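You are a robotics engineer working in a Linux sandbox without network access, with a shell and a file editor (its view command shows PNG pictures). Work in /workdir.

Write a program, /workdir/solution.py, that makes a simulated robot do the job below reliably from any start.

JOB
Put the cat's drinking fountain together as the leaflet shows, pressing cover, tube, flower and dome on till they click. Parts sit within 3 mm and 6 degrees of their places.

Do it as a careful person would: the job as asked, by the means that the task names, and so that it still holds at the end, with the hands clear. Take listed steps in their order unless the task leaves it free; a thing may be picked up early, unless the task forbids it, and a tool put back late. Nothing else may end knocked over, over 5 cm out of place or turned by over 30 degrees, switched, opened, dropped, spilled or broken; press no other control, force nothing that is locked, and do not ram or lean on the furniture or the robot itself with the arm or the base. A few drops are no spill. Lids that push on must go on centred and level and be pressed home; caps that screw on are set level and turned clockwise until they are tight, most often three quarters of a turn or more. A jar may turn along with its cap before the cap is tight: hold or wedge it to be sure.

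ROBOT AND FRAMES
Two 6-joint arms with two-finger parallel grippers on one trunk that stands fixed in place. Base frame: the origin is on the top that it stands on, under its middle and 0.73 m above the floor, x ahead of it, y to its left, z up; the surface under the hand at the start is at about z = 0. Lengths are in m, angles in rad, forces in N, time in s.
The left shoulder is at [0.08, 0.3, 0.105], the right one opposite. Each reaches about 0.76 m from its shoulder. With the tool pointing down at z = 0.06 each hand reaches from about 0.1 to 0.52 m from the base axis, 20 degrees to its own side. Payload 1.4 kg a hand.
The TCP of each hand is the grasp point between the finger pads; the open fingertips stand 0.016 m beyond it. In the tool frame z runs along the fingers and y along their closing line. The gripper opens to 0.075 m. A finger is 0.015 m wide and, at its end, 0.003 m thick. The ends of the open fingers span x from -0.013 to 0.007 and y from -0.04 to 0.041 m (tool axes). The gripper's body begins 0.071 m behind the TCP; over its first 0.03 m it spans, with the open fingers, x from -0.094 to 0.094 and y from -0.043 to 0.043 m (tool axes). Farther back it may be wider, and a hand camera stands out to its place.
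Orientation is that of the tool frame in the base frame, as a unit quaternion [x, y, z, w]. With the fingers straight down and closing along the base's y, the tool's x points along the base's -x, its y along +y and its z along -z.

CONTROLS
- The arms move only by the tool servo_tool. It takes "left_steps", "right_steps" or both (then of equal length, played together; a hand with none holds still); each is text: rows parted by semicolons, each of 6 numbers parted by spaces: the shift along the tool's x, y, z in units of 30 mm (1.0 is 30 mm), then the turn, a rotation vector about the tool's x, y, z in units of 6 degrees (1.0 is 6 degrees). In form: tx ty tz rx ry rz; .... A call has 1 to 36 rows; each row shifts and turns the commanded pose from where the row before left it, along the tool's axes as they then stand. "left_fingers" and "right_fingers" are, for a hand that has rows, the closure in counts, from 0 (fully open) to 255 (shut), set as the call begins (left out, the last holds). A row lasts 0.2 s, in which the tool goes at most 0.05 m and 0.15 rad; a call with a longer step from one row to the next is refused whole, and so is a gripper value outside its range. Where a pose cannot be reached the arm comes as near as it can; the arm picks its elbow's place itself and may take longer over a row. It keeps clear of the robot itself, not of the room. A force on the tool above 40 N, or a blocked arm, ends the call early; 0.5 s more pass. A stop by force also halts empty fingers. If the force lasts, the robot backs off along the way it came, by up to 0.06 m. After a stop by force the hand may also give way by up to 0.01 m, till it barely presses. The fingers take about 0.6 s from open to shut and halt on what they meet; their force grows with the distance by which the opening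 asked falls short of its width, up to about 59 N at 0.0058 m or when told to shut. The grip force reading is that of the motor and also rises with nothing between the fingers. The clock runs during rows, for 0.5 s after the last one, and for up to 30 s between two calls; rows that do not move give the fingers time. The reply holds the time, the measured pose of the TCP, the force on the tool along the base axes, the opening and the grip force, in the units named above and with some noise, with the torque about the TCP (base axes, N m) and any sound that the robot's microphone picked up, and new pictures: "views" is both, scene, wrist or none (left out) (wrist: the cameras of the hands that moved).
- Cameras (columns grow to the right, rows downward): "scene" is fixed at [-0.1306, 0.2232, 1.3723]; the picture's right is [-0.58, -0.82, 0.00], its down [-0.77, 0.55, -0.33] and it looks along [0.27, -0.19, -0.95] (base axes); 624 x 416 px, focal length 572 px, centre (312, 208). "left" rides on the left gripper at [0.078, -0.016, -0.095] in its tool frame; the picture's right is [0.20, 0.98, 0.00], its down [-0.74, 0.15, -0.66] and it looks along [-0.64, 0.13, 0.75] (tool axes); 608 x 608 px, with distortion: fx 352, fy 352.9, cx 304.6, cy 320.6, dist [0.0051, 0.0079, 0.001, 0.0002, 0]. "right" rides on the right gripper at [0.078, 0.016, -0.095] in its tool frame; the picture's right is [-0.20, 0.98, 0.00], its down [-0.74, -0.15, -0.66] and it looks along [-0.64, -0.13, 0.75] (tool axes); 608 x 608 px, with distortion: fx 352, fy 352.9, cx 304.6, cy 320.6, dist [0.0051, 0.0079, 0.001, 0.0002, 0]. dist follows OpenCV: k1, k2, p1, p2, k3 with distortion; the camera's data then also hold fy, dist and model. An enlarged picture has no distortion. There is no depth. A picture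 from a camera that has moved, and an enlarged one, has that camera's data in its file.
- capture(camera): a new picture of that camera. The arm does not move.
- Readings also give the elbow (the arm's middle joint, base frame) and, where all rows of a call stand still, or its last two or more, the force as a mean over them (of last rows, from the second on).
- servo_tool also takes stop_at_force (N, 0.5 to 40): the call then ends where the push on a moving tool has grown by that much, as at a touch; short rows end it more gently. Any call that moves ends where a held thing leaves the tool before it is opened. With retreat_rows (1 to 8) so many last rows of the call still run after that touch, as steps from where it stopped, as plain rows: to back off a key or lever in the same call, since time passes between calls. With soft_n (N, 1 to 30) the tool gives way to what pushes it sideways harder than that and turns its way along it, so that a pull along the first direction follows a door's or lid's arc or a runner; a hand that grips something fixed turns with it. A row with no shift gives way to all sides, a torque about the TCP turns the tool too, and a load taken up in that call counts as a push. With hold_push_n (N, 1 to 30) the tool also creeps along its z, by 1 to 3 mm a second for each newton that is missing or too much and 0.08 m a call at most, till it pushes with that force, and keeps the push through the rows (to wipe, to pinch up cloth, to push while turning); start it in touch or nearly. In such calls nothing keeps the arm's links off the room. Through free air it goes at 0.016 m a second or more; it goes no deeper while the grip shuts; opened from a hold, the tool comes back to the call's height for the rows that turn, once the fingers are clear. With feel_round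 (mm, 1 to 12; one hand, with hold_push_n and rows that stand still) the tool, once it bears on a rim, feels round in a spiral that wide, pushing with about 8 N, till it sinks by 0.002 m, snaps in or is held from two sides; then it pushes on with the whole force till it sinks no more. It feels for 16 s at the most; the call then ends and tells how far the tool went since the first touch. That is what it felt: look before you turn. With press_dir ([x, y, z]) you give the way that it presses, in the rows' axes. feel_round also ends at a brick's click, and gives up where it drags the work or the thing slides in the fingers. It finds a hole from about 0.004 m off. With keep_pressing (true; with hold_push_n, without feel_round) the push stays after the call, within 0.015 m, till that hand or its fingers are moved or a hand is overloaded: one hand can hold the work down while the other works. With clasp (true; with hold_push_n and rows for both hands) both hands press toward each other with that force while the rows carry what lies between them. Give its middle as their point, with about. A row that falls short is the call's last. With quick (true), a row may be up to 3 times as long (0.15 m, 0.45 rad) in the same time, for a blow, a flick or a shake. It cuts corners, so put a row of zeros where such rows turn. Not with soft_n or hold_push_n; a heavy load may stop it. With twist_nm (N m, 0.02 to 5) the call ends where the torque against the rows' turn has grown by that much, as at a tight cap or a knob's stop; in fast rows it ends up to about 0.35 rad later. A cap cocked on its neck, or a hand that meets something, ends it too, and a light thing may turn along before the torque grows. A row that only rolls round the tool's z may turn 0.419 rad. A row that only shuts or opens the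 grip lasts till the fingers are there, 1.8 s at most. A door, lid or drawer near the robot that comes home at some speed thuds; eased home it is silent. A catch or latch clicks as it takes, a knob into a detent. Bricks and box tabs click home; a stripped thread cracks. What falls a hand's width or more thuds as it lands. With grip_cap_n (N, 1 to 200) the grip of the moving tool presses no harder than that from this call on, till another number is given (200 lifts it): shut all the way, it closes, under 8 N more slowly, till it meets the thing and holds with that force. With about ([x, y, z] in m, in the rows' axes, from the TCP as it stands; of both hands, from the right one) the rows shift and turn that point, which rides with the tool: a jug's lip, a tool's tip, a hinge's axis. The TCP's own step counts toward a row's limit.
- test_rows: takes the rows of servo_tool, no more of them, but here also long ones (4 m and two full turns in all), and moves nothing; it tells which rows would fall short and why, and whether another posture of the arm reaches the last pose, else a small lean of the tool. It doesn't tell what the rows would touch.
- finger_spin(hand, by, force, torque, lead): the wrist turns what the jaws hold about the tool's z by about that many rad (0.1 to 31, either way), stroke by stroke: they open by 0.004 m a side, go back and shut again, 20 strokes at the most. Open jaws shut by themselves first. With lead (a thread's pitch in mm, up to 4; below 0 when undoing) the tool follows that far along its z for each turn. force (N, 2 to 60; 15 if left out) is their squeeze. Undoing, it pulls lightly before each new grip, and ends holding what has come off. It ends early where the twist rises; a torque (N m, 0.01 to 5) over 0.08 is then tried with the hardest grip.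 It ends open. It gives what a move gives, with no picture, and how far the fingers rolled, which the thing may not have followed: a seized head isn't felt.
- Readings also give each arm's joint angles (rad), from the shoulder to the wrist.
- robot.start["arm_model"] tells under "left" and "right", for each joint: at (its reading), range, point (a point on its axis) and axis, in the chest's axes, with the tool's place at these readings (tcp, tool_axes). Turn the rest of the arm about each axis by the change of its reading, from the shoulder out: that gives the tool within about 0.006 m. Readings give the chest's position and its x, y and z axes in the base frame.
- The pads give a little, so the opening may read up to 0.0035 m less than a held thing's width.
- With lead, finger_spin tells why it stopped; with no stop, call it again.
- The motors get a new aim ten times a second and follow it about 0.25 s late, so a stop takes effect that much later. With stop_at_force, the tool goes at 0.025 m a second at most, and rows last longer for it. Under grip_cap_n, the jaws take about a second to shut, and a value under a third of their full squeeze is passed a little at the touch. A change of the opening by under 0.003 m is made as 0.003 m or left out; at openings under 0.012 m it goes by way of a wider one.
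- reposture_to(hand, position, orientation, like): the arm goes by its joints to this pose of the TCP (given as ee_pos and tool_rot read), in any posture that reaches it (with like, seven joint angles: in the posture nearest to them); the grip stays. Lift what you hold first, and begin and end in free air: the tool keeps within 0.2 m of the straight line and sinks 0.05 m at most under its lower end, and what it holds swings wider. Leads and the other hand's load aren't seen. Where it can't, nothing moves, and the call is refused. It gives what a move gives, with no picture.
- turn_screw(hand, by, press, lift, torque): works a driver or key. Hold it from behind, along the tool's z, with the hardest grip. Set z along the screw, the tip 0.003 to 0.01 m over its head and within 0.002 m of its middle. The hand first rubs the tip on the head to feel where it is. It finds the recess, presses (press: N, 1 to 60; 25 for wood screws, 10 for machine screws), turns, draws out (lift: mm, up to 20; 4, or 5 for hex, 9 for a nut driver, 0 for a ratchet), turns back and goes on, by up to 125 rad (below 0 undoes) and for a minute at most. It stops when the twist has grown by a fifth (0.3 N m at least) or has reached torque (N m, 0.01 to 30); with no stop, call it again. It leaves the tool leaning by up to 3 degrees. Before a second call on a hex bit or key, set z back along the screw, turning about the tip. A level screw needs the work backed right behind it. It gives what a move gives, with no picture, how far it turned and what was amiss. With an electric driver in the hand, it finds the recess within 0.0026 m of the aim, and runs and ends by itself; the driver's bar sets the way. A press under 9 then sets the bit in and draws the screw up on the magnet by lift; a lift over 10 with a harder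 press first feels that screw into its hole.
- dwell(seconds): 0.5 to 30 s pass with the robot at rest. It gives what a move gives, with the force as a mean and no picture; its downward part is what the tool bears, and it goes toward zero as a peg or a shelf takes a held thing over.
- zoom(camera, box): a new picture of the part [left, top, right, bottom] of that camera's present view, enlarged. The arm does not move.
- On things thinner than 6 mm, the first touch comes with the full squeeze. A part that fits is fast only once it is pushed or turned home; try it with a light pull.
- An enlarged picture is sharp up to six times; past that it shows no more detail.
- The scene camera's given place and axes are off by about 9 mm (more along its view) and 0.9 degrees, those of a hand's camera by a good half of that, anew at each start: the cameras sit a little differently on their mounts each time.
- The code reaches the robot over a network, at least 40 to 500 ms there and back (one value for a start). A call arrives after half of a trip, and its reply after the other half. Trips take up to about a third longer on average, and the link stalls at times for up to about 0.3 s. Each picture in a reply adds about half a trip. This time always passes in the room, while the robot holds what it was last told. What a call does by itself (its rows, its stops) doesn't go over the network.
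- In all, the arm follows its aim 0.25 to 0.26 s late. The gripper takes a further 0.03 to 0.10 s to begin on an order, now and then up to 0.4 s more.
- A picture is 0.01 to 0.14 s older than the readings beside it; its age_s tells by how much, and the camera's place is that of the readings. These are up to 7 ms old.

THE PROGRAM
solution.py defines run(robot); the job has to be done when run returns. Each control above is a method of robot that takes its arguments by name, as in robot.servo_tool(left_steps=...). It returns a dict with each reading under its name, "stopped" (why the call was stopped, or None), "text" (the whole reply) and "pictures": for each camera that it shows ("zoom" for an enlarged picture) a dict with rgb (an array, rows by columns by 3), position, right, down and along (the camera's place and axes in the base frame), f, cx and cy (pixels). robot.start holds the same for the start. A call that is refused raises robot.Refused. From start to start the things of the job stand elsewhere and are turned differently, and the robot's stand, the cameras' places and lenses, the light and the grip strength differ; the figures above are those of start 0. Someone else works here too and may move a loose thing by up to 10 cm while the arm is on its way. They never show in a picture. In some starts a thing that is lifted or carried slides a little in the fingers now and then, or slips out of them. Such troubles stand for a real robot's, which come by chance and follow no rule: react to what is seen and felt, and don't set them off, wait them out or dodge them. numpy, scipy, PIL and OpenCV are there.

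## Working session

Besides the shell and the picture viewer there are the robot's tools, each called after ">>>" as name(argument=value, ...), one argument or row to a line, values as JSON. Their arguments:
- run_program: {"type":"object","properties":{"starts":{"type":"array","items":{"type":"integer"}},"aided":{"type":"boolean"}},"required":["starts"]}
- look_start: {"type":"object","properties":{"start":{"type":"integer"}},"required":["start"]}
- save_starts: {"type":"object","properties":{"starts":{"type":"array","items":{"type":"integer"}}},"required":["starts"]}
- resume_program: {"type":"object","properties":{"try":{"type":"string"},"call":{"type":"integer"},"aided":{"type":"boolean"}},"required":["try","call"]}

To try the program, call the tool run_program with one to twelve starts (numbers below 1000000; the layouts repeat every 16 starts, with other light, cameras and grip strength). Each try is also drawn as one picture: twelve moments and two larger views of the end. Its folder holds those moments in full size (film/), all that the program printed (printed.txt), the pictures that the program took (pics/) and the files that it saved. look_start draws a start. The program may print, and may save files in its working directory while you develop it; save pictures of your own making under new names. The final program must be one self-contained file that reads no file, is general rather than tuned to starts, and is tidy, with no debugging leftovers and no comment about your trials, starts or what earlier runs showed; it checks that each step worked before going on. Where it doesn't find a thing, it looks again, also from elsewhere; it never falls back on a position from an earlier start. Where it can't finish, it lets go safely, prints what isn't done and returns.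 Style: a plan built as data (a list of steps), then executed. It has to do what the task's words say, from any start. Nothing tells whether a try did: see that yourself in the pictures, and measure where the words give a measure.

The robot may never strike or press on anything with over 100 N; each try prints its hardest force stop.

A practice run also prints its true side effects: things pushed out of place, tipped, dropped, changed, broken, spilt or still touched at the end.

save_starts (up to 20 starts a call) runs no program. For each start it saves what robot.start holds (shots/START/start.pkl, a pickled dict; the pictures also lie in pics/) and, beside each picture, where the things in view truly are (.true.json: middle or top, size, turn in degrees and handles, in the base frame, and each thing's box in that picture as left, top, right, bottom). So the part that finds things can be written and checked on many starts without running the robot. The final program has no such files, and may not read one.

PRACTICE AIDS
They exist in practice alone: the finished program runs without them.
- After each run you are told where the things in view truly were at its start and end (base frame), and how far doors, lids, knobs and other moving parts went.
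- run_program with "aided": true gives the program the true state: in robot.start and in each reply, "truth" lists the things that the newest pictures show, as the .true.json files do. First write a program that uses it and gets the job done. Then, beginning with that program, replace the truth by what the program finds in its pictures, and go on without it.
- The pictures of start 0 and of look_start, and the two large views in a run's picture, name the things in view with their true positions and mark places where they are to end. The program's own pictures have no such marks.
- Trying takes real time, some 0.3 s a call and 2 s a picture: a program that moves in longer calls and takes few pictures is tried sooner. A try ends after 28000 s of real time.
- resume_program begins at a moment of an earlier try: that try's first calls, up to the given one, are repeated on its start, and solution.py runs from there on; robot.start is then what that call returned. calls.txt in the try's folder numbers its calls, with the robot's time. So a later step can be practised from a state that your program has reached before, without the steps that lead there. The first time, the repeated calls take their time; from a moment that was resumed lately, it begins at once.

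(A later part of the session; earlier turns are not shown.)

```bash
cd /workdir && cat src/25_fit.py src/30_arm.py
```

```text
@dataclass
class Fit:
    pose: np.ndarray
    support: float          # the share of the expected edges that the pictures show
    count: int              # how many edge points were expected in view
    doubt: np.ndarray       # covariance of the pose


def doubt_of(shift, tilt, spin=0.0, axes=np.eye(3), pivot=(0, 0, 0)):
    """The covariance of a pose: it may shift along the room's axes, and tilt and spin about
    its own, round a point of its own."""
    spreads = np.r_[np.broadcast_to(shift, 3), np.broadcast_to(tilt, 2), spin] + 2e-5
    effect = np.eye(6)
    effect[:3, 3:], effect[3:, 3:] = np.cross(axes @ pivot, axes.T).T, axes
    return effect @ np.diag(spreads ** 2) @ effect.T


def doubt_along(axes, shifts, turns, lever=(0, 0, 0)):
    """The covariance of a pose that may shift along the given axes, and turn about them round
    a point at the end of the lever."""
    effect = np.kron(np.eye(2), axes)
    effect[:3, 3:] = np.cross(lever, axes.T).T
    return effect @ np.diag(np.r_[shifts, turns] ** 2) @ effect.T


def root(matrix):
    """The symmetric square root of a covariance or of its inverse."""
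    values, vectors = np.linalg.eigh(matrix)
    return vectors * np.sqrt(np.maximum(values, 0)) @ vectors.T


def grain(view, pose):
    """How many pixels a model's edge may be off: one, or more where the picture is very fine."""
    return max(1.0, 0.13 * MM * view.f / np.linalg.norm(pose[:3, 3] - view.eye))


def edge_terms(view, points, tangents, pose):
    """Offsets and distances of model edges from the picture's, in grains; their slopes by the
    pose; and how much each point counts, which is less where its edge is seen end on."""
    placed, tangents = carry(pose, points), tangents @ pose[:3, :3].T
    offsets, distance, slope = (term / grain(view, pose) for term in view.match(placed, tangents))
    counts = 1 - np.sum(tangents * unit(placed - view.eye), 1) ** 2
    return offsets, distance, np.c_[slope, np.cross(placed - pose[:3, 3], slope)], counts


def refine(views, shape, pose, prior, doubt, others=(), reach=5.0):
    """Pulls the model's edges onto the nearest edges of the pictures."""
    belief = np.linalg.inv(doubt)
    for k, width in enumerate(np.r_[np.geomspace(reach, 1.5, 7), 1.5, 1.5]):
        if k % 4 == 0:
            edges = [view.visible_edges(shape, pose, others) for view in views]
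            if sum(len(points) for points, _ in edges) < 12:
                return Fit(pose, 0.0, 0, doubt)
        terms = [edge_terms(view, *seen, pose) for view, seen in zip(views, edges) if len(seen[0])]
        offsets, distance, slope, counts = map(np.concatenate, zip(*terms))
        weights = counts * np.maximum(1 - (distance / width) ** 2, 0) ** 2
        weights *= min(1, 60 / (weights.sum() + 1)) / (0.3 * width) ** 2
        knowledge = belief + slope.T @ (slope * weights[:, None])
        pull = slope.T @ (weights * offsets) + belief @ between(pose, prior)
        pose = nudged(pose, np.linalg.solve(knowledge, pull))
    support = np.sum(counts * np.exp(-0.5 * distance ** 2)) / (counts.sum() + 5)
    return Fit(pose, float(support), counts.sum(), np.linalg.inv(knowledge))


def search(view, shape, prior, doubt, others=(), keep=4, draws=1200):
    """Likely poses within the doubt round the prior, found by a swarm of trial poses."""
    random = np.random.default_rng(0)
    points, tangents = view.visible_edges(shape, prior, others)
    if len(points) < 12:
        return []
    _, _, slope, counts = edge_terms(view, points, tangents, prior)
    chosen = np.argsort(random.exponential(size=len(counts)) / (counts + 1e-6))[:130]
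    points, tangents, slope = points[chosen], tangents[chosen], slope[chosen]
    sensitivity, belief = slope.T @ slope / len(points), np.linalg.inv(doubt)
    normals = view.edge_normals(carry(prior, points), tangents @ prior[:3, :3].T)
    bins = np.round(np.arctan2(normals[:, 1], normals[:, 0]) / np.pi * View.BINS).astype(int) % View.BINS
    arms, pixel = points @ prior[:3, :3].T, grain(view, prior)
    steps = random.standard_normal((draws, 6)) @ root(doubt)
    widest = np.clip(np.sqrt(np.trace(sensitivity @ doubt)) / 3, 2.5, 14)
    for width in np.geomspace(widest, 1.8, 5):
        turns = Rotation.from_rotvec(steps[:, 3:]).as_matrix()
        pixels = view.project(arms @ turns.transpose(0, 2, 1) + (prior[:3, 3] + steps[:, :3])[:, None])
        columns, rows = np.moveaxis(np.clip(pixels + 0.5, 0, view.size - 1).astype(int), -1, 0)
        scores = np.mean(np.exp(-0.5 * (view.gaps[bins, rows, columns] / (4 * width * pixel)) ** 2), 1)
        scores -= 0.004 * np.sum(steps @ belief * steps, 1)
        best = steps[np.argsort(-scores)[:draws // 12]]
        jitter = root(np.linalg.inv(sensitivity / (0.4 * width) ** 2 + 4 * belief))
        steps = np.repeat(best, 12, 0)
        steps = np.vstack([best, steps + random.standard_normal(steps.shape) @ jitter])
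    found = []
    for step in best:
        if all((step - other) @ sensitivity @ (step - other) > 2.5 ** 2 for other in found):
            found.append(step)
    return [nudged(prior, step) for step in found[:keep]]


def locate(views, shape, prior, doubt, others=(), keep=4):
    """The best fit of a shape within the doubt round the prior; the first view leads."""
    starts = search(views[0], shape, prior, doubt, others, keep) or [prior]
    fits = [refine(views, shape, start, prior, doubt, others) for start in starts]
    belief = np.linalg.inv(doubt)

    def merit(fit):
        step = between(prior, fit.pose)
        return fit.support - 0.004 * step @ belief @ step
    return max(fits, key=merit)


def fuse(prior, doubt, fits):
    """The pose that agrees best with several independent fits."""
    weights = [np.linalg.inv(fit.doubt) for fit in fits]
    knowledge = np.linalg.inv(doubt) + sum(weights)
    pull = sum((weight @ between(prior, fit.pose) for weight, fit in zip(weights, fits)), np.zeros(6))
    return nudged(prior, np.linalg.solve(knowledge, pull)), np.linalg.inv(knowledge)


# ---------------------------------------------------------------- the arms

class Mishap(Exception):
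    """Something did not go as it should; the step may be tried again."""


class NoWay(Mishap):
    """A move was not begun, as the arm cannot get there."""


class Linkage:
    """The geometry of one arm; works on many postures at once."""

    def __init__(self, rest, limits, points, axes, tool):
        self.rest, self.limits, self.points, self.axes, self.tool = rest, limits, points, axes, tool
        self.crosses = np.cross(np.eye(3), axes[:, None])

    def bent(self, errors):
        """The same arm with offsets on its six joints, a lean of its base (two angles) and a
        shift of the tool in the posture of rest."""
        lean = frame(rotation=turn([*errors[6:8], 0]))
        lean[:3, 3] = self.tool[:3, 3] - carry(lean, self.pose(self.rest + errors[:6])[:3, 3])
        lean[:3, 3] += errors[8:11]
        return Linkage(self.rest - errors[:6], self.limits, carry(lean, self.points),
                       self.axes @ lean[:3, :3].T, lean @ self.tool)

    def chain(self, postures):
        """The tool's poses, and a point and the direction of each joint's axis."""
        turned = (postures - self.rest)[..., None, None]
        moves = np.zeros((*postures.shape, 4, 4)) + np.eye(4)
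        moves[..., :3, :3] += (np.sin(turned) * self.crosses
                               + (1 - np.cos(turned)) * (self.crosses @ self.crosses))
        moves[..., :3, 3] = self.points - (moves[..., :3, :3] @ self.points[..., None])[..., 0]
        for joint in range(1, 6):
            moves[..., joint, :, :] = moves[..., joint - 1, :, :] @ moves[..., joint, :, :]
        points = (moves[..., :3, :3] @ self.points[..., None])[..., 0] + moves[..., :3, 3]
        axes = (moves[..., :3, :3] @ self.axes[..., None])[..., 0]
        return moves[..., 5, :, :] @ self.tool, points, axes

    def pose(self, postures):
        if len(postures) > 4000:
            return np.vstack([self.pose(batch) for batch in np.array_split(postures, 100)])
        return self.chain(postures)[0]

    def solve(self, goals, seeds=None):
        """Postures for the given tool poses, and for each whether it is in reach."""
        goals = np.reshape(goals, (-1, 4, 4))
        postures = self.guess(goals) if seeds is None else np.zeros((len(goals), 6)) + seeds
        low, high = self.limits[:, 0] + JOINT_MARGIN, self.limits[:, 1] - JOINT_MARGIN
        weights = np.array([1, 1, 1, 0.2, 0.2, 0.2])
        todo = np.arange(len(goals))
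        for _ in range(25):
            tools, points, axes = self.chain(postures[todo])
            turns = turn_vector(goals[todo, :3, :3] @ tools[:, :3, :3].transpose(0, 2, 1))
            errors = np.c_[goals[todo, :3, 3] - tools[:, :3, 3], turns] * weights
            slopes = np.dstack([np.cross(axes, tools[:, None, :3, 3] - points), axes]) * weights
            steps = np.linalg.solve(slopes @ slopes.transpose(0, 2, 1) + 2e-5 * np.eye(6),
                                    slopes @ errors[..., None])[..., 0]
            postures[todo] += steps / np.maximum(1, np.abs(steps).max(1, keepdims=True) / 0.5)
            todo = todo[np.linalg.norm(errors, axis=1) > 5e-5]
            if not len(todo):
                break
        reached = np.all((postures > low) & (postures < high), 1)
        reached[todo] = False
        return postures, reached

    def guess(self, goals):
        """Postures that face the goals, with the wrist rolled about right."""
        wrist = carry(inverse(self.tool), self.points[4] + self.axes[4]
                      * ((self.points[5] - self.points[4]) @ self.axes[4]))
        outward = (goals[:, :3, :3] @ wrist + goals[:, :3, 3] - self.points[0]) * [1, 1, 0]
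        left = np.cross(Z, outward)
        roll = np.arctan2(-np.sum(goals[:, :3, 0] * left, 1), np.sum(goals[:, :3, 1] * left, 1))
        postures = np.tile(self.rest, (len(goals), 1))
        postures[:, 0] = np.arctan2(outward[:, 1], outward[:, 0]) * np.sign(self.axes[0, 2])
        postures[:, 5] = roll * np.sign(self.axes[5, 2])
        return postures


JOINT_MARGIN = 0.03
FRICTION = np.array([5, 10, 7, 6, 6, 7]) * 1e-3     # how far each joint trails its command
STIFFNESS = np.array([80, 80, 80, 10, 10, 10])      # N m per rad
SHOULDER = np.eye(6)[1]
SHAKE = 0.016 * (-0.75) ** np.arange(7)             # a dying wiggle that frees the joints
FULL_GAP = 0.075
ARM_RADIUS = 0.045

# One finger, in tool axes, with y counted outward from its gripping face.
FINGER_TIP = [(7, 0, 16), (-5, 0, 16), (7, 3, 14), (-5, 3, 14),
              (7, 0, -13), (7, 8, -13), (-30, 0, -13), (-30, 6, -13)]
FINGER_ROOT = [(7, 0, -13), (7, 8, -13), (-30, 0, -13), (-30, 6, -13),
               (7, 0, -71), (7, 28, -60), (-90, 0, -66), (-90, 10, -66), (-90, 10, -71)]
FINGER_OUTLINE = [[(7.05, 3.12, 13.1), (7.02, 7.39, -10.8)], [(7.27, 8.48, -14.8), (7.26, 22, -47)],
                  [(5, 0, 15), (-4, 0, 14.9)], [(-8.19, -0.48, 10.15), (-51.54, 2.36, -37.4)]]
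PALM = box((-94, 8), (-48, 48), (-105, -69))
WRIST = box((-82, -6), (-38, 38), (-215, -105))
CAMERA = box((8, 100), (-40, 40), (-125, -71))


def both_fingers(points, gap):
    return [(np.array(points) + [0, gap / 2 / MM, 0]) * [1, side, 1] for side in (-1, 1)]


@lru_cache(None)
def hand_blocks(gap_mm):
    fingers = [Block(corners) for piece in (FINGER_TIP, FINGER_ROOT)
               for corners in both_fingers(piece, gap_mm * MM)]
    return [*fingers, PALM, WRIST, CAMERA]


@lru_cache(None)
def hand_skin(gap_mm):
    return np.vstack([block.skin((3 if k < 2 else 8) * MM)
                      for k, block in enumerate(hand_blocks(gap_mm))])


class Arm:
    """One arm with its gripper and camera. Poses are true ones, as far as they are known."""

    def __init__(self, robot, name):
        self.robot, self.name = robot, name
        model = robot.start["arm_model"][name]
        self.joints = np.linalg.norm(model["axis"], axis=1) > 0.5
        rest, limits, points, axes = (np.array(model[key])[self.joints]
                                      for key in ("at", "range", "point", "axis"))
        chest = np.array(robot.start["chest position"])
        tool = frame(model["tcp"] + chest, upright(np.transpose(model["tool_axes"])))
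        self.told = self.true = Linkage(rest, limits, points + chest, unit(axes), tool)
        self.side = np.sign(points[0, 1])
        self.mount_error = self.finger_mount = np.eye(4)
        self.held = self.hold = self.grip = None    # the thing in the fingers, how, and at what pose
        self.read(robot.start)
        self.lens = robot.start["pictures"][name]
        self.mount = inverse(self.reading) @ camera_pose(self.lens)
        self.other = None
        self.clicked = False                # whether a click has been heard in this arm's moves
        self.failures = []                  # postures from which a grasp went wrong
        self.aim = self.reading             # where the present command would bring the reading

    def read(self, reply):
        value = lambda key: np.array(reply[f"{self.name}_{key}"])
        self.reading = frame(value("ee_pos"), Rotation.from_quat(value("tool_rot")).as_matrix())
        self.posture = value("joint angles")[self.joints]
        self.gap = float(value("finger_gap"))
        self.force = value("contact_force")

    def corrected(self, posture, reading, linkage=None):
        return (linkage or self.true).pose(posture) @ inverse(self.told.pose(posture)) @ reading

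    @property
    def tool(self):
        return self.corrected(self.posture, self.reading)

    @property
    def blocks(self):
        return hand_blocks(round(self.gap / MM))

    def bad_luck(self, postures):
        """For each posture, about how many grasps have failed from there."""
        return sum(1.5 * np.exp(-np.sum((postures - failure) ** 2, 1) / 0.1) for failure in self.failures)

    def posture_at(self, heading, radius, height, pitch, roll):
        """The posture that holds the tool so, seen from the arm's base; angles in degrees,
        counted toward the other arm."""
        facing = turn(-self.side * heading * DEG * Z)
        rotation = facing @ turn(-pitch * DEG * Y) @ turn(-self.side * roll * DEG * Z) @ turn(np.pi * Y)
        position = self.told.points[0] * [1, 1, 0] + facing @ [radius, 0, height]
        postures, reached = self.told.solve(frame(position, rotation))
        return postures[0] if reached[0] else None

    def rows(self, postures, pace):
        """The rows that lead from the present aim through the postures, and the pose after each."""
        rows, poses, here = [], [], self.aim
        for pose in self.told.pose(np.array(postures)):
            step = between(here, pose)
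            count = int(max(np.linalg.norm(step[:3]), np.linalg.norm(step[3:]) / 3.5) / pace) + 1
            for _ in range(count):
                rows.append((step.reshape(2, 3) / count @ here[:3, :3] / [[0.03], [6 * DEG]]).ravel())
                here = nudged(here, step / count)
                poses.append(here)
        return rows, poses

    def steps(self, rows):
        text = "; ".join(" ".join(f"{value:.4f}" for value in row) for row in rows)
        return {f"{self.name}_steps": text}

    def send(self, rows, **options):
        try:
            reply = self.robot.servo_tool(**self.steps(rows), **options)
        except self.robot.Refused as refusal:
            raise Mishap(f"a move of the {self.name} arm was refused ({refusal})") from None
        self.clicked |= "snap" in str(reply.get("heard"))
        for arm in self, self.other:
            arm.read(reply)
        for arm in self, self.other:
            if arm.held and arm.gap < min(arm.hold.width / 2, arm.hold.width - 3) * MM:
                raise arm.slipped()
        return reply

    def slipped(self):
        """Notes that the held thing is gone; gives the mishap to be raised."""
        self.aim, thing = self.reading, self.let_go()
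        thing.lose()
        return Mishap(f"the {thing.kind} has slipped out of the fingers")

    def let_go(self):
        """Notes that the held thing now stands by itself."""
        thing, self.held = self.held, None
        thing.pose = self.tool @ self.grip
        return thing

    def test(self, postures):
        """Asks the robot whether it could go through the postures."""
        rows = self.rows(postures, 0.2)[0]
        if len(rows) > 36 or "every row" not in self.robot.test_rows(**self.steps(rows))["text"]:
            raise NoWay(f"the {self.name} arm cannot go that way")

    def follow(self, postures):
        """Moves through the postures."""
        rows, poses = self.rows(postures, 0.04)
        for first in range(0, len(rows), 36):
            reply = self.send(rows[first:first + 36])
            self.aim = poses[first:first + 36][-1]
            short = np.linalg.norm(between(self.aim, self.reading)[:3]) > 0.025
            if short or reply["stopped"] or "out of reach" in reply["text"]:
                self.aim = self.reading
            if short or reply["stopped"]:
                raise Mishap(f"the {self.name} arm's move ended early ({reply['stopped']})")

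    def line(self, goal, start=None):
        """Postures along the straight line to a tool pose."""
        start = self.tool if start is None else start
        step = between(start, goal)
        count = int(max(np.linalg.norm(step[:3]) / 0.012, np.linalg.norm(step[3:]) / 0.08)) + 1
        poses = [nudged(start, step * (k + 1) / count) for k in range(count)]
        postures, reached = self.true.solve(poses, self.posture)
        if not reached[-1]:
            raise Mishap(f"the {self.name} arm cannot reach where it should go")
        return postures

    def glide(self, goal):
        """A short straight move, with the command leading each joint by its friction."""
        postures = self.line(goal)
        lead = FRICTION * np.tanh((postures - self.posture) / 0.004)
        self.follow([*(postures + lead), postures[-1] + lead[-1]])

    def settle(self, goal, within=1.0 * MM, spot=np.eye(4)):
        """Brings the tool to rest at a pose in free air nearby; what counts is a spot of it."""
        for _ in range(6):
            postures = self.line(goal)
            self.follow([*postures, *(postures[-1] + SHAKE[:, None]), postures[-1]])
            miss = between(self.tool @ spot, goal @ spot)
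            self.aim = blend(self.aim, self.reading, 0.8)
            if np.linalg.norm(miss * [1, 1, 0.25, 0.03, 0.03, 0.02]) < within:
                return

    def reach(self, goal, within=1.0 * MM):
        """Glides to a pose close to things, and makes up for what it is left short."""
        self.glide(goal)
        for _ in range(3):
            miss = between(self.tool, goal)
            if np.linalg.norm(miss[:3]) < within:
                return
            self.nudge(miss * 0.8)

    def nudge(self, step):
        """Moves the command by a step, without regard to where the tool is."""
        self.urge(self.told.solve(nudged(self.aim, step), self.posture)[0][0])

    @property
    def command(self):
        return self.told.solve(self.aim, self.posture)[0][0]

    def urge(self, posture):
        """Gently moves the command to a posture, whether or not the arm is free to follow."""
        rows, poses = self.rows([*sweep(self.command, posture, 0.005)[-30:], posture], 0.01)
        self.aim = poses[-1]
        reply = self.send(rows)
        if reply["stopped"] or "out of reach" in reply["text"]:
            self.aim = self.reading
            raise Mishap(f"the {self.name} arm's push ended early ({reply['stopped']})")

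    def levers(self, point):
        """How far a point that rides with the tool sinks for each joint's turn."""
        _, points, axes = self.true.chain(self.posture)
        return np.cross(axes, point - points) @ -Z

    def bear(self, tool, point, force):
        """Holds the tool at a pose while it presses straight down, through a point."""
        self.urge(self.true.solve(tool, self.posture)[0][0] + force * self.levers(point) / STIFFNESS)

    def unload(self):
        """Eases a downward push off without lifting anything."""
        for _ in range(12):
            self.aim = self.reading
            if self.force[2] < 4:
                break
            self.nudge(np.r_[0, 0, max(4, 1.3 * (self.force[2] - 4)) * MM, 0, 0, 0])

    def set_fingers(self, gap, squeeze=200):
        closure = int(np.clip(255 * (1 - gap / FULL_GAP), 0, 255))
        return self.send(np.zeros((4 if gap else 7, 6)), grip_cap_n=squeeze,
                         **{f"{self.name}_fingers": closure})

    def camera(self, tool):
        """The hand's camera, if the tool stood at this pose."""
        camera = Camera(self.lens)
        camera.pose = tool @ self.mount_error @ self.mount
        camera.blockers = [(block, tool) for block in self.blocks[:5]] + self.other.bodies()
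        return camera

    def bodies(self):
        """The hand and what it holds, as they stand."""
        tool = self.tool
        load = [(self.held.shape, tool @ self.grip)] if self.held else []
        return [(block, tool) for block in self.blocks] + load

    def bones(self, postures):
        """Points along the middle of the upper arm and the forearm."""
        joints = self.true.chain(postures)[1]
        shares = np.linspace(0, 1, 9)[:, None]
        return np.concatenate([joints[..., k, None, :] * (1 - shares) + joints[..., k + 1, None, :] * shares
                               for k in (1, 2)] + [joints[..., 4:5, :]], -2)

    def cloud(self):
        """Points all over the arm and what it holds."""
        ball = unit(np.random.default_rng(0).standard_normal((60, 3))) * ARM_RADIUS
        load = [carry(self.grip, self.held.shape.skin)] if self.held else []
        return np.vstack([carry(self.tool, np.vstack([hand_skin(round(self.gap / MM)), *load])),
                          (self.bones(self.posture)[:, None] + ball).reshape(-1, 3)])

    @cached_property
    def lookouts(self):
        """A large stock of postures in which the camera looks down at the table."""
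        low, high = self.told.limits.T + [[0.08], [-0.08]]
        low, high = np.maximum(low, [-2.2, -1.1, 0.3, 0, 1, -2]), np.minimum(high, [2.2, 1.6, 2.6, 2, 2.1, 2])
        postures = np.random.default_rng(0).uniform(low, high, (150000, 6))
        tools = self.told.pose(postures)
        radius = np.linalg.norm(tools[:, :2, 3] - self.told.points[0, :2], axis=1)
        useful = ((tools[:, 2, 3] > 0.07) & (tools[:, 2, 3] < 0.3) & (tools[:, 2, 2] < -0.55)
                  & (radius > 0.17) & (radius < 0.48) & (tools[:, 0, 3] > 0.02)
                  & (tools[:, 0, 3] < 0.44) & (np.abs(tools[:, 1, 3]) < 0.38))
        return postures[useful]

    def look(self, points=None):
        """A picture: the whole view, or enlarged to show the given points of the room."""
        if points is None:
            return self.view_of(self.robot.capture(camera=self.name)["pictures"][self.name])
        camera = self.camera(self.tool)
        pixels, size = camera.project(points), camera.size
        low, high = np.clip(pixels.min(0), 0, size), np.clip(pixels.max(0), 0, size)
        side = int(np.clip((high - low).max() + 16, size.min() / 5, size.min()))
        corner = np.clip((low + high - side) / 2, 0, size - side).astype(int)
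        reply = self.robot.zoom(camera=self.name, box=[*corner.tolist(), *(corner + side).tolist()])
        return self.view_of(reply["pictures"]["zoom"])

    def view_of(self, picture):
        view = View(picture)
        view.arm, view.posture, view.reading, view.blocks = self, self.posture, self.reading, self.blocks
        view.mount = inverse(self.reading) @ camera_pose(picture)
        view.strangers = self.other.bodies()
        self.place_view(view)
        return view

    def place_view(self, view):
        tool = self.corrected(view.posture, view.reading)
        view.pose = tool @ self.mount_error @ view.mount
        view.blockers = [(block, tool) for block in view.blocks[:5]] + view.strangers

    def measure_mount(self):
        """Finds how the camera sits on the hand from where its own open fingers show."""
        outline = Shape(marks=[line for piece in FINGER_OUTLINE for line in both_fingers(piece, self.gap)],
                        fold=1)
        views = [self.look(), self.look(carry(self.tool, outline.corners))]
        for view in views:
            view.blockers = []
        doubt = doubt_of(4 * MM, 0.4 * DEG, 0.4 * DEG)
        fit = locate(views, outline, self.tool, doubt)
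        self.mount_error = self.finger_mount = inverse(fit.pose) @ self.tool @ self.mount_error
        return fit.support


def upright(matrix):
    return Rotation.from_matrix(matrix).as_matrix()


def camera_pose(picture):
    return frame(picture["position"], upright(np.c_[picture["right"], picture["down"], picture["along"]]))
```

```bash
cd /workdir && cat src/40_find.py src/45_room.py src/50_space.py
```

```text
# ---------------------------------------------------------------- finding things

class TopView:
    """The pictures merged into one map of logarithmic colour at a given height."""
    CELL = 2 * MM
    LOW, HIGH = np.array([-0.06, -0.5]), np.array([0.64, 0.5])

    def __init__(self, views, level):
        self.level = level
        xs, ys = (np.arange(low, high, self.CELL) for low, high in zip(self.LOW, self.HIGH))
        points = np.stack(np.meshgrid(xs, ys, [level], indexing="ij"), -1).reshape(-1, 3)
        total, weight = np.zeros((len(points), 3)), np.zeros(len(points))
        self.best = np.zeros(len(points), int)
        best_weight = np.zeros(len(points))
        for index, view in enumerate(views):
            pixels = view.project(points)
            near = np.flatnonzero(view.contains(pixels))
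            rays = view.eye - points[near]
            quality = (rays[:, 2] / np.sum(rays ** 2, 1) ** 1.25) ** 5 * sample(view.free, pixels[near])
            near, quality = near[quality > 0], quality[quality > 0]
            colour = np.log(sample(cv2.blur(view.rgb, (2, 2)), pixels[near]) + 6.0)
            shared = weight[near] > 0.05 * quality
            if shared.sum() > 200:
                known = total[near[shared]] / weight[near[shared], None]
                good = np.minimum(quality, weight[near])[shared]
                colour += np.median((known - colour[shared])[good > np.median(good)], 0)
            total[near] += colour * quality[:, None]
            weight[near] += quality
            self.best[near[quality > best_weight[near]]] = index
            best_weight[near] = np.maximum(best_weight[near], quality)
        self.seen = (weight > 0).reshape(len(xs), len(ys))
        self.colour = (total / np.maximum(weight, 1e-30)[:, None]).reshape(len(xs), len(ys), 3)

    def oddness(self, radius):
        """How much each cell stands out, leaving aside shadows and lines along the table."""
        length, odd = int(2.5 * radius / self.CELL) * 2 + 1, []
        for size in (length, 1, 1), (1, length, 1):
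            apart = self.colour - median_filter(self.colour, size)
            shade = np.minimum(apart.mean(2, keepdims=True), 0)
            odd.append(np.linalg.norm(apart - 0.6 * shade, axis=2))
        return np.minimum(np.minimum(*odd), 0.5)

    def candidates(self, kind, taken, count):
        """The most likely places of a thing, away from the cells marked as taken: for each
        its score and, for every way that the thing can lie, its best pose there."""
        def total(image, mask):
            return cv2.filter2D(image, -1, mask, borderType=cv2.BORDER_CONSTANT)

        seen = self.seen * (1 - cv2.dilate(taken, np.ones((7, 7))))
        tint = LOOKS[kind].tint
        feature = (self.colour @ tint if tint else self.oddness(SHAPES[kind].radius)).astype(np.float32) * seen
        scores, (leans, poses, masks) = [], footprints(kind)
        for pair in masks:
            cover = [total(seen, mask) + 1e-3 for mask in pair]
            means = [total(feature, mask) / share for mask, share in zip(pair, cover)]
            spread = sum(total(feature ** 2, mask) / share - mean ** 2
                         for mask, share, mean in zip(pair, cover, means))
            score = (means[0] - means[1]) / (np.sqrt(np.maximum(spread, 0) + 0.03) if tint else 0.12)
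            scores.append(score * np.minimum(1, cover[0] ** 2 * 1.4) * np.minimum(1, cover[1] * 1.6))
        scores = np.array(scores)
        score = scores.max(0)
        peaks = np.argwhere((score == cv2.dilate(score, np.ones((9, 9)))) & (score > 0.25))
        found = []
        for i, j in peaks[np.argsort(-score[tuple(peaks.T)])[:count]]:
            place = [*(self.LOW + np.array([i, j]) * self.CELL), 0]
            best = [np.argmax(scores[:, i, j] + 99 * (leans == lean)) for lean in LOOKS[kind].leans]
            found.append((score[i, j], [shifted(poses[k], place) for k in best]))
        return found

    def covered(self, points, large):
        """The cells of the map that lie under the given points or off the table."""
        cells = np.zeros(self.seen.shape, np.float32)
        places = np.round((points[:, :2] - self.LOW) / self.CELL).astype(int)
        cells[tuple(np.clip(places, 0, np.array(cells.shape) - 1).T)] = 1
        cells[:25], cells[:, :30], cells[:, -12:] = 1, 1, 1
        cells[-(20 if large else 65):] = 1
        return cv2.morphologyEx(cells, cv2.MORPH_CLOSE, np.ones((5, 5)))


@dataclass
class Looks:
    tint: tuple             # the mix of logarithmic red, green and blue in which it stands out
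    leans: tuple = (0,)     # the angles from upright at which it can rest, the likeliest first


BRIGHT, DARK = (0, 0, 1), (0, -1, 0)
LOOKS = {
    "board": Looks((-1, 0, 1)),
    "basin": Looks((-2.5, 5, -2.5)),
    "plate": Looks(BRIGHT),
    "dish": Looks(BRIGHT),
    "filter": Looks((0, -1.5, 0)),
    "foam ring": Looks((-0.6, -0.6, 1.2), (0, 90)),
    "pump": Looks(DARK, (0, 90, 180)),
    "dome": Looks((0, 1, -1), (0, 180)),
    "flower": Looks((), (0, 180)),
    "tube": Looks(BRIGHT, (90, 0)),
    "cover": Looks((), (0, 90, 180)),
    "impeller": Looks((), (0, 180, 80)),
}


@lru_cache(None)
def footprints(kind):
    """For each way that a thing can lie: its lean, its pose, and masks of its inside and of
    its surroundings."""
    shape, leans, poses, masks = SHAPES[kind], [], [], []
    for lean in LOOKS[kind].leans:
        fold = shape.fold if lean in (0, 180) else 1
        spins = np.arange(0, 360 / fold, 15) if fold and kind not in ("board", "dish") else [0]
        for spin in spins:
            pose = frame(rotation=turn(spin * DEG * Z) @ turn(lean * DEG * Y) @ turn(30 * DEG * Z * (0 < lean < 180)))
            skin = carry(pose, shape.skin)
            pose[:3, 3] = -(skin.min(0) + skin.max(0)) / 2 * [1, 1, 0] - skin.min(0) * Z
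            cells = np.round(carry(pose, shape.skin)[:, :2] / TopView.CELL).astype(int)
            half = np.abs(cells).max(0) + 8
            mask = np.zeros(2 * half + 1, np.uint8)
            mask[tuple((cells + half).T)] = 1
            mask = cv2.morphologyEx(mask, cv2.MORPH_CLOSE, np.ones((3, 3)))
            apart = cv2.distanceTransform(1 - mask, cv2.DIST_L2, 3)
            inner, outer = cv2.erode(mask, np.ones((2, 2))), (apart > 1.5) & (apart < 6)
            leans.append(lean)
            poses.append(pose)
            masks.append([(part / part.sum()).astype(np.float32) for part in (inner, outer)])
    return np.array(leans), poses, masks


def best_views(views, shape, pose, count, others=()):
    """The views that show most of a thing, and from close by."""
    points = carry(pose, shape.corners[::3])
    merits = [np.mean(~view.hidden(points, others)) ** 3 * view.f / np.linalg.norm(view.eye - pose[:3, 3])
              for view in views]
    return [views[k] for k in np.argsort(merits)[::-1][:count] if merits[k] > 0.25 * max(merits) > 0]


def spin_doubt(shape):
    return 0.0 if shape.fold == 0 else 8 * DEG


def fix_spin(view, shape, pose, others=()):
    """The pose turned about its own axis so that its edges suit the picture best."""
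    if shape.fold < 2:
        return pose
    poses = [pose @ frame(rotation=turn(spin * DEG * Z)) for spin in np.arange(0, 360 / shape.fold, 4)]
    edges = [view.visible_edges(shape, option, others) for option in poses]
    return poses[int(np.argmax([np.sum(np.exp(-edge_terms(view, *seen, option)[1] ** 2 / 8))
                                if len(seen[0]) else 0 for seen, option in zip(edges, poses)]))]


def calibrate(arms, sightings):
    """Fits the errors of both arms to what they saw of things that stand level.

    sightings: for each thing its shape, the height that it stands at, and (view, fit) pairs."""
    spreads = np.r_[np.array([0.5, 0.8, 1.4, 3.5, 1.7, 2, 0.3, 1.1]) * DEG,
                    [1.2 * MM] * 3, [1.2 * MM] * 3, [0.2 * DEG] * 3]
    views = list({view for _, _, pairs in sightings for view, _ in pairs})
    starts = [frame([*pairs[0][1].pose[:2, 3], level], swing(pairs[0][1].pose[:3, 2], Z)
                    @ pairs[0][1].pose[:3, :3]) for _, level, pairs in sightings]
    terms = []
    for index, (shape, _, pairs) in enumerate(sightings):
        for view, fit in pairs:
            doubt = fit.doubt + doubt_of(0.7 * MM, 0.2 * DEG, 0.2 * DEG if shape.fold else 10)
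            terms.append((index, view, inverse(view.pose) @ fit.pose,
                          root(np.linalg.inv(doubt))))

    def unpack(values):
        errors = dict(zip(arms, values[:34].reshape(2, -1) * spreads))
        return ({arm: arm.told.bent(errors[arm]) for arm in arms},
                {arm: nudged(arm.finger_mount, errors[arm][11:]) for arm in arms})

    def misfit(values):
        linkages, mounts = unpack(values)
        cameras = {view: view.arm.corrected(view.posture, view.reading, linkages[view.arm])
                   @ mounts[view.arm] @ view.mount for view in views}
        steps = values[34:].reshape(-1, 4) * [30 * MM, 30 * MM, 0.7 * MM, 10 * DEG]
        poses = [nudged(start, np.r_[step[:3], 0, 0, step[3]]) for start, step in zip(starts, steps)]
        return np.concatenate([values] + [weight @ between(cameras[view] @ seen, poses[index])
                                          for index, view, seen, weight in terms])

    result = least_squares(misfit, np.zeros(34 + 4 * len(sightings)), loss="soft_l1", f_scale=2,
                           max_nfev=12)
    for arm, linkage, mount in zip(arms, *(part.values() for part in unpack(result.x))):
        arm.true, arm.mount_error = linkage, mount


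# ---------------------------------------------------------------- what stands where

@dataclass(eq=False)
class Thing:
    kind: str
    pose: np.ndarray = None         # None while it is not known, or the thing is in a hand
    fitted: bool = False            # whether it has been built into the fountain
    last_seen: np.ndarray = None    # where to start looking for it once it is lost

    @property
    def shape(self):
        return SHAPES[self.kind]

    @property
    def middle(self):
        return carry(self.pose, Z * self.shape.height / 2)

    def lose(self):
        self.last_seen, self.pose, self.fitted = self.middle, None, False


BOARD_STUDS = {"holder": (-108 * MM, 60 * MM, BOARD_TOP), "peg": (-108 * MM, -60 * MM, BOARD_TOP)}
ROBOT_FEET = [box((-46, 46), (-46, 46), (0, 15)), box((-50, 38), (-42, 42), (0, 400))] + [
    box(xs, side * np.array(ys), zs) for side in (-1, 1)
    for xs, ys, zs in [((20, 104), (190, 395), (0, 12)), ((15, 100), (260, 340), (0, 120))]]


@lru_cache(None)
def robot_feet():
    return np.vstack([block.skin(5 * MM) for block in ROBOT_FEET])


class Room:
    """All that is known of the things round the robot."""

    def __init__(self):
        self.things = {}
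        for kind in LOOKS:
            for name in ("first filter", "second filter") if kind == "filter" else (kind,):
                self.things[name] = Thing(kind)
        self.board, self.basin = self.things.pop("board"), self.things["basin"]

    def __getitem__(self, name):
        return self.things[name]

    def standing(self, *without):
        return [thing for thing in self.things.values()
                if thing.pose is not None and thing not in without]

    def solids(self, *without):
        studs = BOARD_STUDS.items() if self.board.pose is not None else ()
        return ([(thing.shape, thing.pose) for thing in self.standing(*without)]
                + [(SHAPES[kind], self.board.pose @ frame(place)) for kind, place in studs])

    def cloud(self, *without):
        """Points all over everything that stands in the room."""
        return np.vstack([robot_feet()] + [carry(pose, shape.skin)
                                           for shape, pose in self.solids(*without)])

    def fence(self):
        """Points along the board's edge, and others that keep the hands from the unknown past
        its ends and its far side."""
        if self.board.pose is None:
            return np.zeros((0, 3))
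        ends = np.mgrid[0:0.25:0.01, -0.43:0.44:0.86, 0:0.16:0.01].reshape(3, -1).T
        back = np.mgrid[0.24:0.25:0.1, -0.43:0.43:0.01, 0:0.3:0.01].reshape(3, -1).T
        edge = along(self.board.shape.lines[1], 2)[:, :3] * MM
        return carry(self.board.pose, np.vstack([ends, back, edge]))

    def floor(self, points):
        """The height of the table or the board under each point."""
        if self.board.pose is None:
            return np.full(len(points), BOARD_TOP)
        local = np.abs(carry(inverse(self.board.pose), points)[:, :2])
        return BOARD_TOP * np.all(local < self.board.shape.corners.max(0)[:2], 1)

    def resting(self, shape, pose):
        """The poses in which a thing may rest there: level, or tipped over the board's edge."""
        skin = carry(pose, shape.skin[::7])
        high = self.floor(skin) > 0
        steps = [np.zeros(3)]
        if 0.1 < high.mean() < 0.97:
            axis = unit(np.cross(Z, skin[~high].mean(0) - skin[high].mean(0)))
            steps += [axis * share * min(30 * DEG, BOARD_TOP / shape.radius) for share in (0.5, 0.9)]
        poses, middle = [], frame(skin.mean(0))
        for step in steps:
            tipped = nudged(middle, np.r_[0, 0, 0, step]) @ inverse(middle) @ pose
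            points = carry(tipped, shape.skin[::7])
            poses.append(shifted(tipped, Z * np.max(self.floor(points) - points[:, 2])))
        return poses

    def examine(self, thing, guess, views, shift=6 * MM, tilt=4 * DEG, most=3):
        """Fits a thing near a guessed pose in up to three views; None if none shows the place."""
        shape, others = thing.shape, self.solids(thing)
        chosen = best_views(views, shape, guess, most, others)
        if not chosen:
            return None
        pivot = Z * shape.height * (0.8 if guess[2, 2] > 0.5 else 0.5)
        doubt = doubt_of([shift, shift, 3 * MM], tilt, spin_doubt(shape), guess[:3, :3], pivot)
        spins = np.arange(0, 60, 15) if shape.fold == 6 and most > 1 else [0]
        fits = [max((locate(chosen[:1], shape, guess @ frame(rotation=turn(spin * DEG * Z)), doubt, others)
                     for spin in spins), key=lambda fit: fit.support)]
        if thing.kind == "dish":
            guess = fix_spin(chosen[0], shape, fits[0].pose, others)
            fits = [refine(chosen[:1], shape, guess, guess, doubt, others)]
        for view in chosen[1:]:
            last = fits[-1]
            slack = doubt_of(2.2 * MM, 0.5 * DEG, spin_doubt(shape) / 16, last.pose[:3, :3])
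            fits.append(locate([view], shape, last.pose, last.doubt + slack, others, keep=2))
        weights, supports = [3, 2, 1][:len(fits)], [fit.support for fit in fits]
        support = min(np.average(supports, weights=weights), 0.2 + min(supports[:2]))
        return Fit(fits[-1].pose, support, np.average([fit.count for fit in fits], weights=weights),
                   fits[-1].doubt)

    def best_way(self, thing, guesses, views):
        """Of the guessed ways for a thing to lie at one place, the one that explains most edges."""
        if thing is self.board:
            return self.examine(thing, guesses[0], views, tilt=0.3 * DEG)
        shape, usual = thing.shape, LOOKS[thing.kind].leans[0] * DEG
        tilt = min(5 * DEG, 1.5 * MM / shape.radius)

        def merit(pose, fit):
            if fit is None or abs((fit.pose - pose)[2] @ [0, 0, shape.height / 2, 1]) > 7 * MM:
                return -np.inf
            odds = 1 if abs(angle(fit.pose[:3, 2], Z) - usual) < 40 * DEG else 0.7
            return (fit.support - 0.25) * fit.count * odds

        poses = [pose for guess in guesses for pose in self.resting(shape, guess)]
        if len(poses) > 9:
            poses.sort(key=lambda pose: -merit(pose, self.examine(thing, pose, views, tilt=tilt, most=1)))
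            del poses[4:]
        tried = [(pose, self.examine(thing, pose, views, tilt=tilt)) for pose in poses]
        best = max(tried, key=lambda pair: merit(*pair))
        return best[1] if merit(*best) > -np.inf else None

    def suspects(self, thing, top, views):
        """Fits at the places of the map where a thing may be, the likeliest first."""
        thing.pose, found = None, []
        taken = top.covered(self.cloud(), thing.shape.radius > 0.05)
        for score, guesses in top.candidates(thing.kind, taken, 7):
            fit = self.best_way(thing, guesses, views) or Fit(self.resting(thing.shape, guesses[0])[0], 0.2, 0, None)
            fit.support *= min(1, 0.4 + 4 * fit.count / len(thing.shape.fixed_edges))
            near = thing.last_seen is not None and np.linalg.norm((fit.pose[:3, 3] - thing.last_seen)[:2]) < 0.125
            found.append((fit.support + 0.06 * min(score, 3) + 0.12 * near, fit))
            TRACE.append((thing.kind, guesses[0], score, fit))
            if fit.support > 0.64:
                break
        return [fit for _, fit in sorted(found, key=lambda pair: -pair[0])]

    def find(self, thing, top, views):
        """Looks for a thing on the map; tells whether it was found."""
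        for fit in self.suspects(thing, top, views)[:1]:
            thing.pose = fit.pose if fit.support > 0.38 else None
        return thing.pose is not None

    def sightings(self, thing, views, doubt):
        """A level thing's shape, its height, and its fit in each view that shows enough of it."""
        shape, others, pairs = thing.shape, self.solids(thing), []
        points = carry(thing.pose, shape.fixed_edges[::8, :3] * MM)
        for view in views:
            if np.mean(~view.hidden(points, others)) > (0.12 if thing is self.board else 0.6):
                fit = locate([view], shape, thing.pose, doubt, others, keep=2)
                pairs += [(view, fit)] * (fit.support > 0.5)
        return shape, 0 if thing is self.board else self.floor(thing.pose[None, :3, 3])[0], pairs


TRACE = []


# ---------------------------------------------------------------- keeping clear

def thinned(points, spacing):
    cells = np.round(points / spacing).astype(np.int64) @ [1, 1 << 16, 1 << 32]
    return points[np.unique(cells, return_index=True)[1]]


class Space:
    """The free room for one arm. All measures are clearances, told up to ENOUGH."""
    ENOUGH = 0.025

    def __init__(self, room, arm, without=(), alone=False):
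        self.room, self.arm = room, arm
        clouds = [room.cloud(*without), room.fence()] + ([] if alone else [arm.other.cloud()])
        self.points = thinned(np.vstack(clouds), 2.5 * MM)
        self.tree = cKDTree(self.points)
        self.other_tree = None if alone else cKDTree(clouds[-1])

    def for_hand(self, tool, gap):
        blocks = hand_blocks(round(gap / MM))
        corners = carry(tool, np.vstack([block.hull.points for block in blocks]))
        least = min(np.min(corners[:, 2] - self.room.floor(corners)), self.ENOUGH)
        low, high = corners.min(0) - least, corners.max(0) + least
        near = self.points[self.points[:, 2] > low[2]]
        local = carry(inverse(tool), near[np.all((near > low) & (near < high), 1)])
        return least_distance(blocks, local, least)

    def for_load(self, shape, pose):
        points = carry(pose, shape.skin[::max(1, len(shape.skin) // 700)])
        least = min(np.min(points[:, 2] - self.room.floor(points)), self.ENOUGH)
        return min(least, self.tree.query(points, distance_upper_bound=self.ENOUGH)[0].min())

    def for_posture(self, posture):
        """For the whole arm as it is, with what it holds."""
        arm, tool = self.arm, self.arm.true.pose(posture)
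        least = self.for_hand(tool, arm.gap)
        if arm.held:
            least = min(least, self.for_load(arm.held.shape, tool @ arm.grip))
        if self.other_tree:
            least = min(least, self.other_tree.query(arm.bones(posture))[0].min() - ARM_RADIUS)
        return min(least, self.tree.query(arm.bones(posture)[9:])[0].min() - ARM_RADIUS)

    def route(self, goal):
        """A chain of postures from where the arm is to the goal."""
        ends = np.array([self.arm.posture, goal])
        places = self.arm.true.pose(ends)[:, :3, 3]
        slack = np.array([self.for_posture(end) for end in ends]) - 1.5 * MM

        @lru_cache(None)
        def free(*posture):
            apart = np.linalg.norm(places - self.arm.true.pose(np.array(posture))[:3, 3], axis=1)
            return self.for_posture(np.array(posture)) > min(0.016, *(slack + 0.12 * apart))

        if all(free(*posture) for posture in sweep(*ends)):
            return ends
        nodes = np.vstack([ends, self.raised(ends)])
        costs = np.linalg.norm((nodes[:, None] - nodes) * JOINT_SWEEP, axis=2) + 0.06
        checked = set()
        for _ in range(400):
            lengths, before = dijkstra(costs, indices=1, return_predecessors=True)
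            if np.isinf(lengths[0]):
                break
            chain = [0]
            while chain[-1] != 1:
                chain.append(before[chain[-1]])
            for a, b in zip(chain, chain[1:]):
                if not free(*nodes[b]) and b != 1:
                    costs[b], costs[:, b] = np.inf, np.inf
                    break
                if (a, b) not in checked and not all(free(*q) for q in sweep(nodes[a], nodes[b])):
                    costs[a, b] = costs[b, a] = np.inf
                    break
                checked.add((a, b))
            else:
                return nodes[chain]
        raise NoWay(f"the {self.arm.name} arm finds no free way")

    def raised(self, ends):
        """Postures above the two ends of a route, and between them, with the tool tipped outward."""
        random, linkage = np.random.default_rng(0), self.arm.true
        shares = np.r_[np.zeros(70), np.ones(70), random.random(50)]
        seeds = ends[0] + shares[:, None] * (ends[1] - ends[0])
        goals = []
        for tool in linkage.pose(seeds):
            rise = random.uniform(0.01, 0.16)
            left = unit(np.cross(Z, tool[:3, 3] - linkage.points[0]))
            shift = rise * (Z + 0.25 * random.standard_normal(3))
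            goals.append(nudged(tool, np.r_[shift, -left * random.uniform(0, 4) * rise]))
        postures, reached = linkage.solve(goals, seeds)
        return postures[reached]


JOINT_SWEEP = np.array([0.4, 0.4, 0.35, 0.25, 0.2, 0.1])    # about how far a joint swings the hand


def sweep(start, end, spacing=0.012):
    """Postures along the straight way between two, the last one included."""
    count = int(np.linalg.norm((end - start) * JOINT_SWEEP) / spacing) + 1
    return np.linspace(start, end, count + 1)[1:]


def least_distance(blocks, points, limit):
    """The least distance of any point from any block, told up to the limit."""
    for block in blocks:
        reach = max(limit, 0)
        near = np.all((points > block.hull.min_bound - reach) & (points < block.hull.max_bound + reach), 1)
        limit = block.distance(points[near]).min(initial=limit)
    return limit
```

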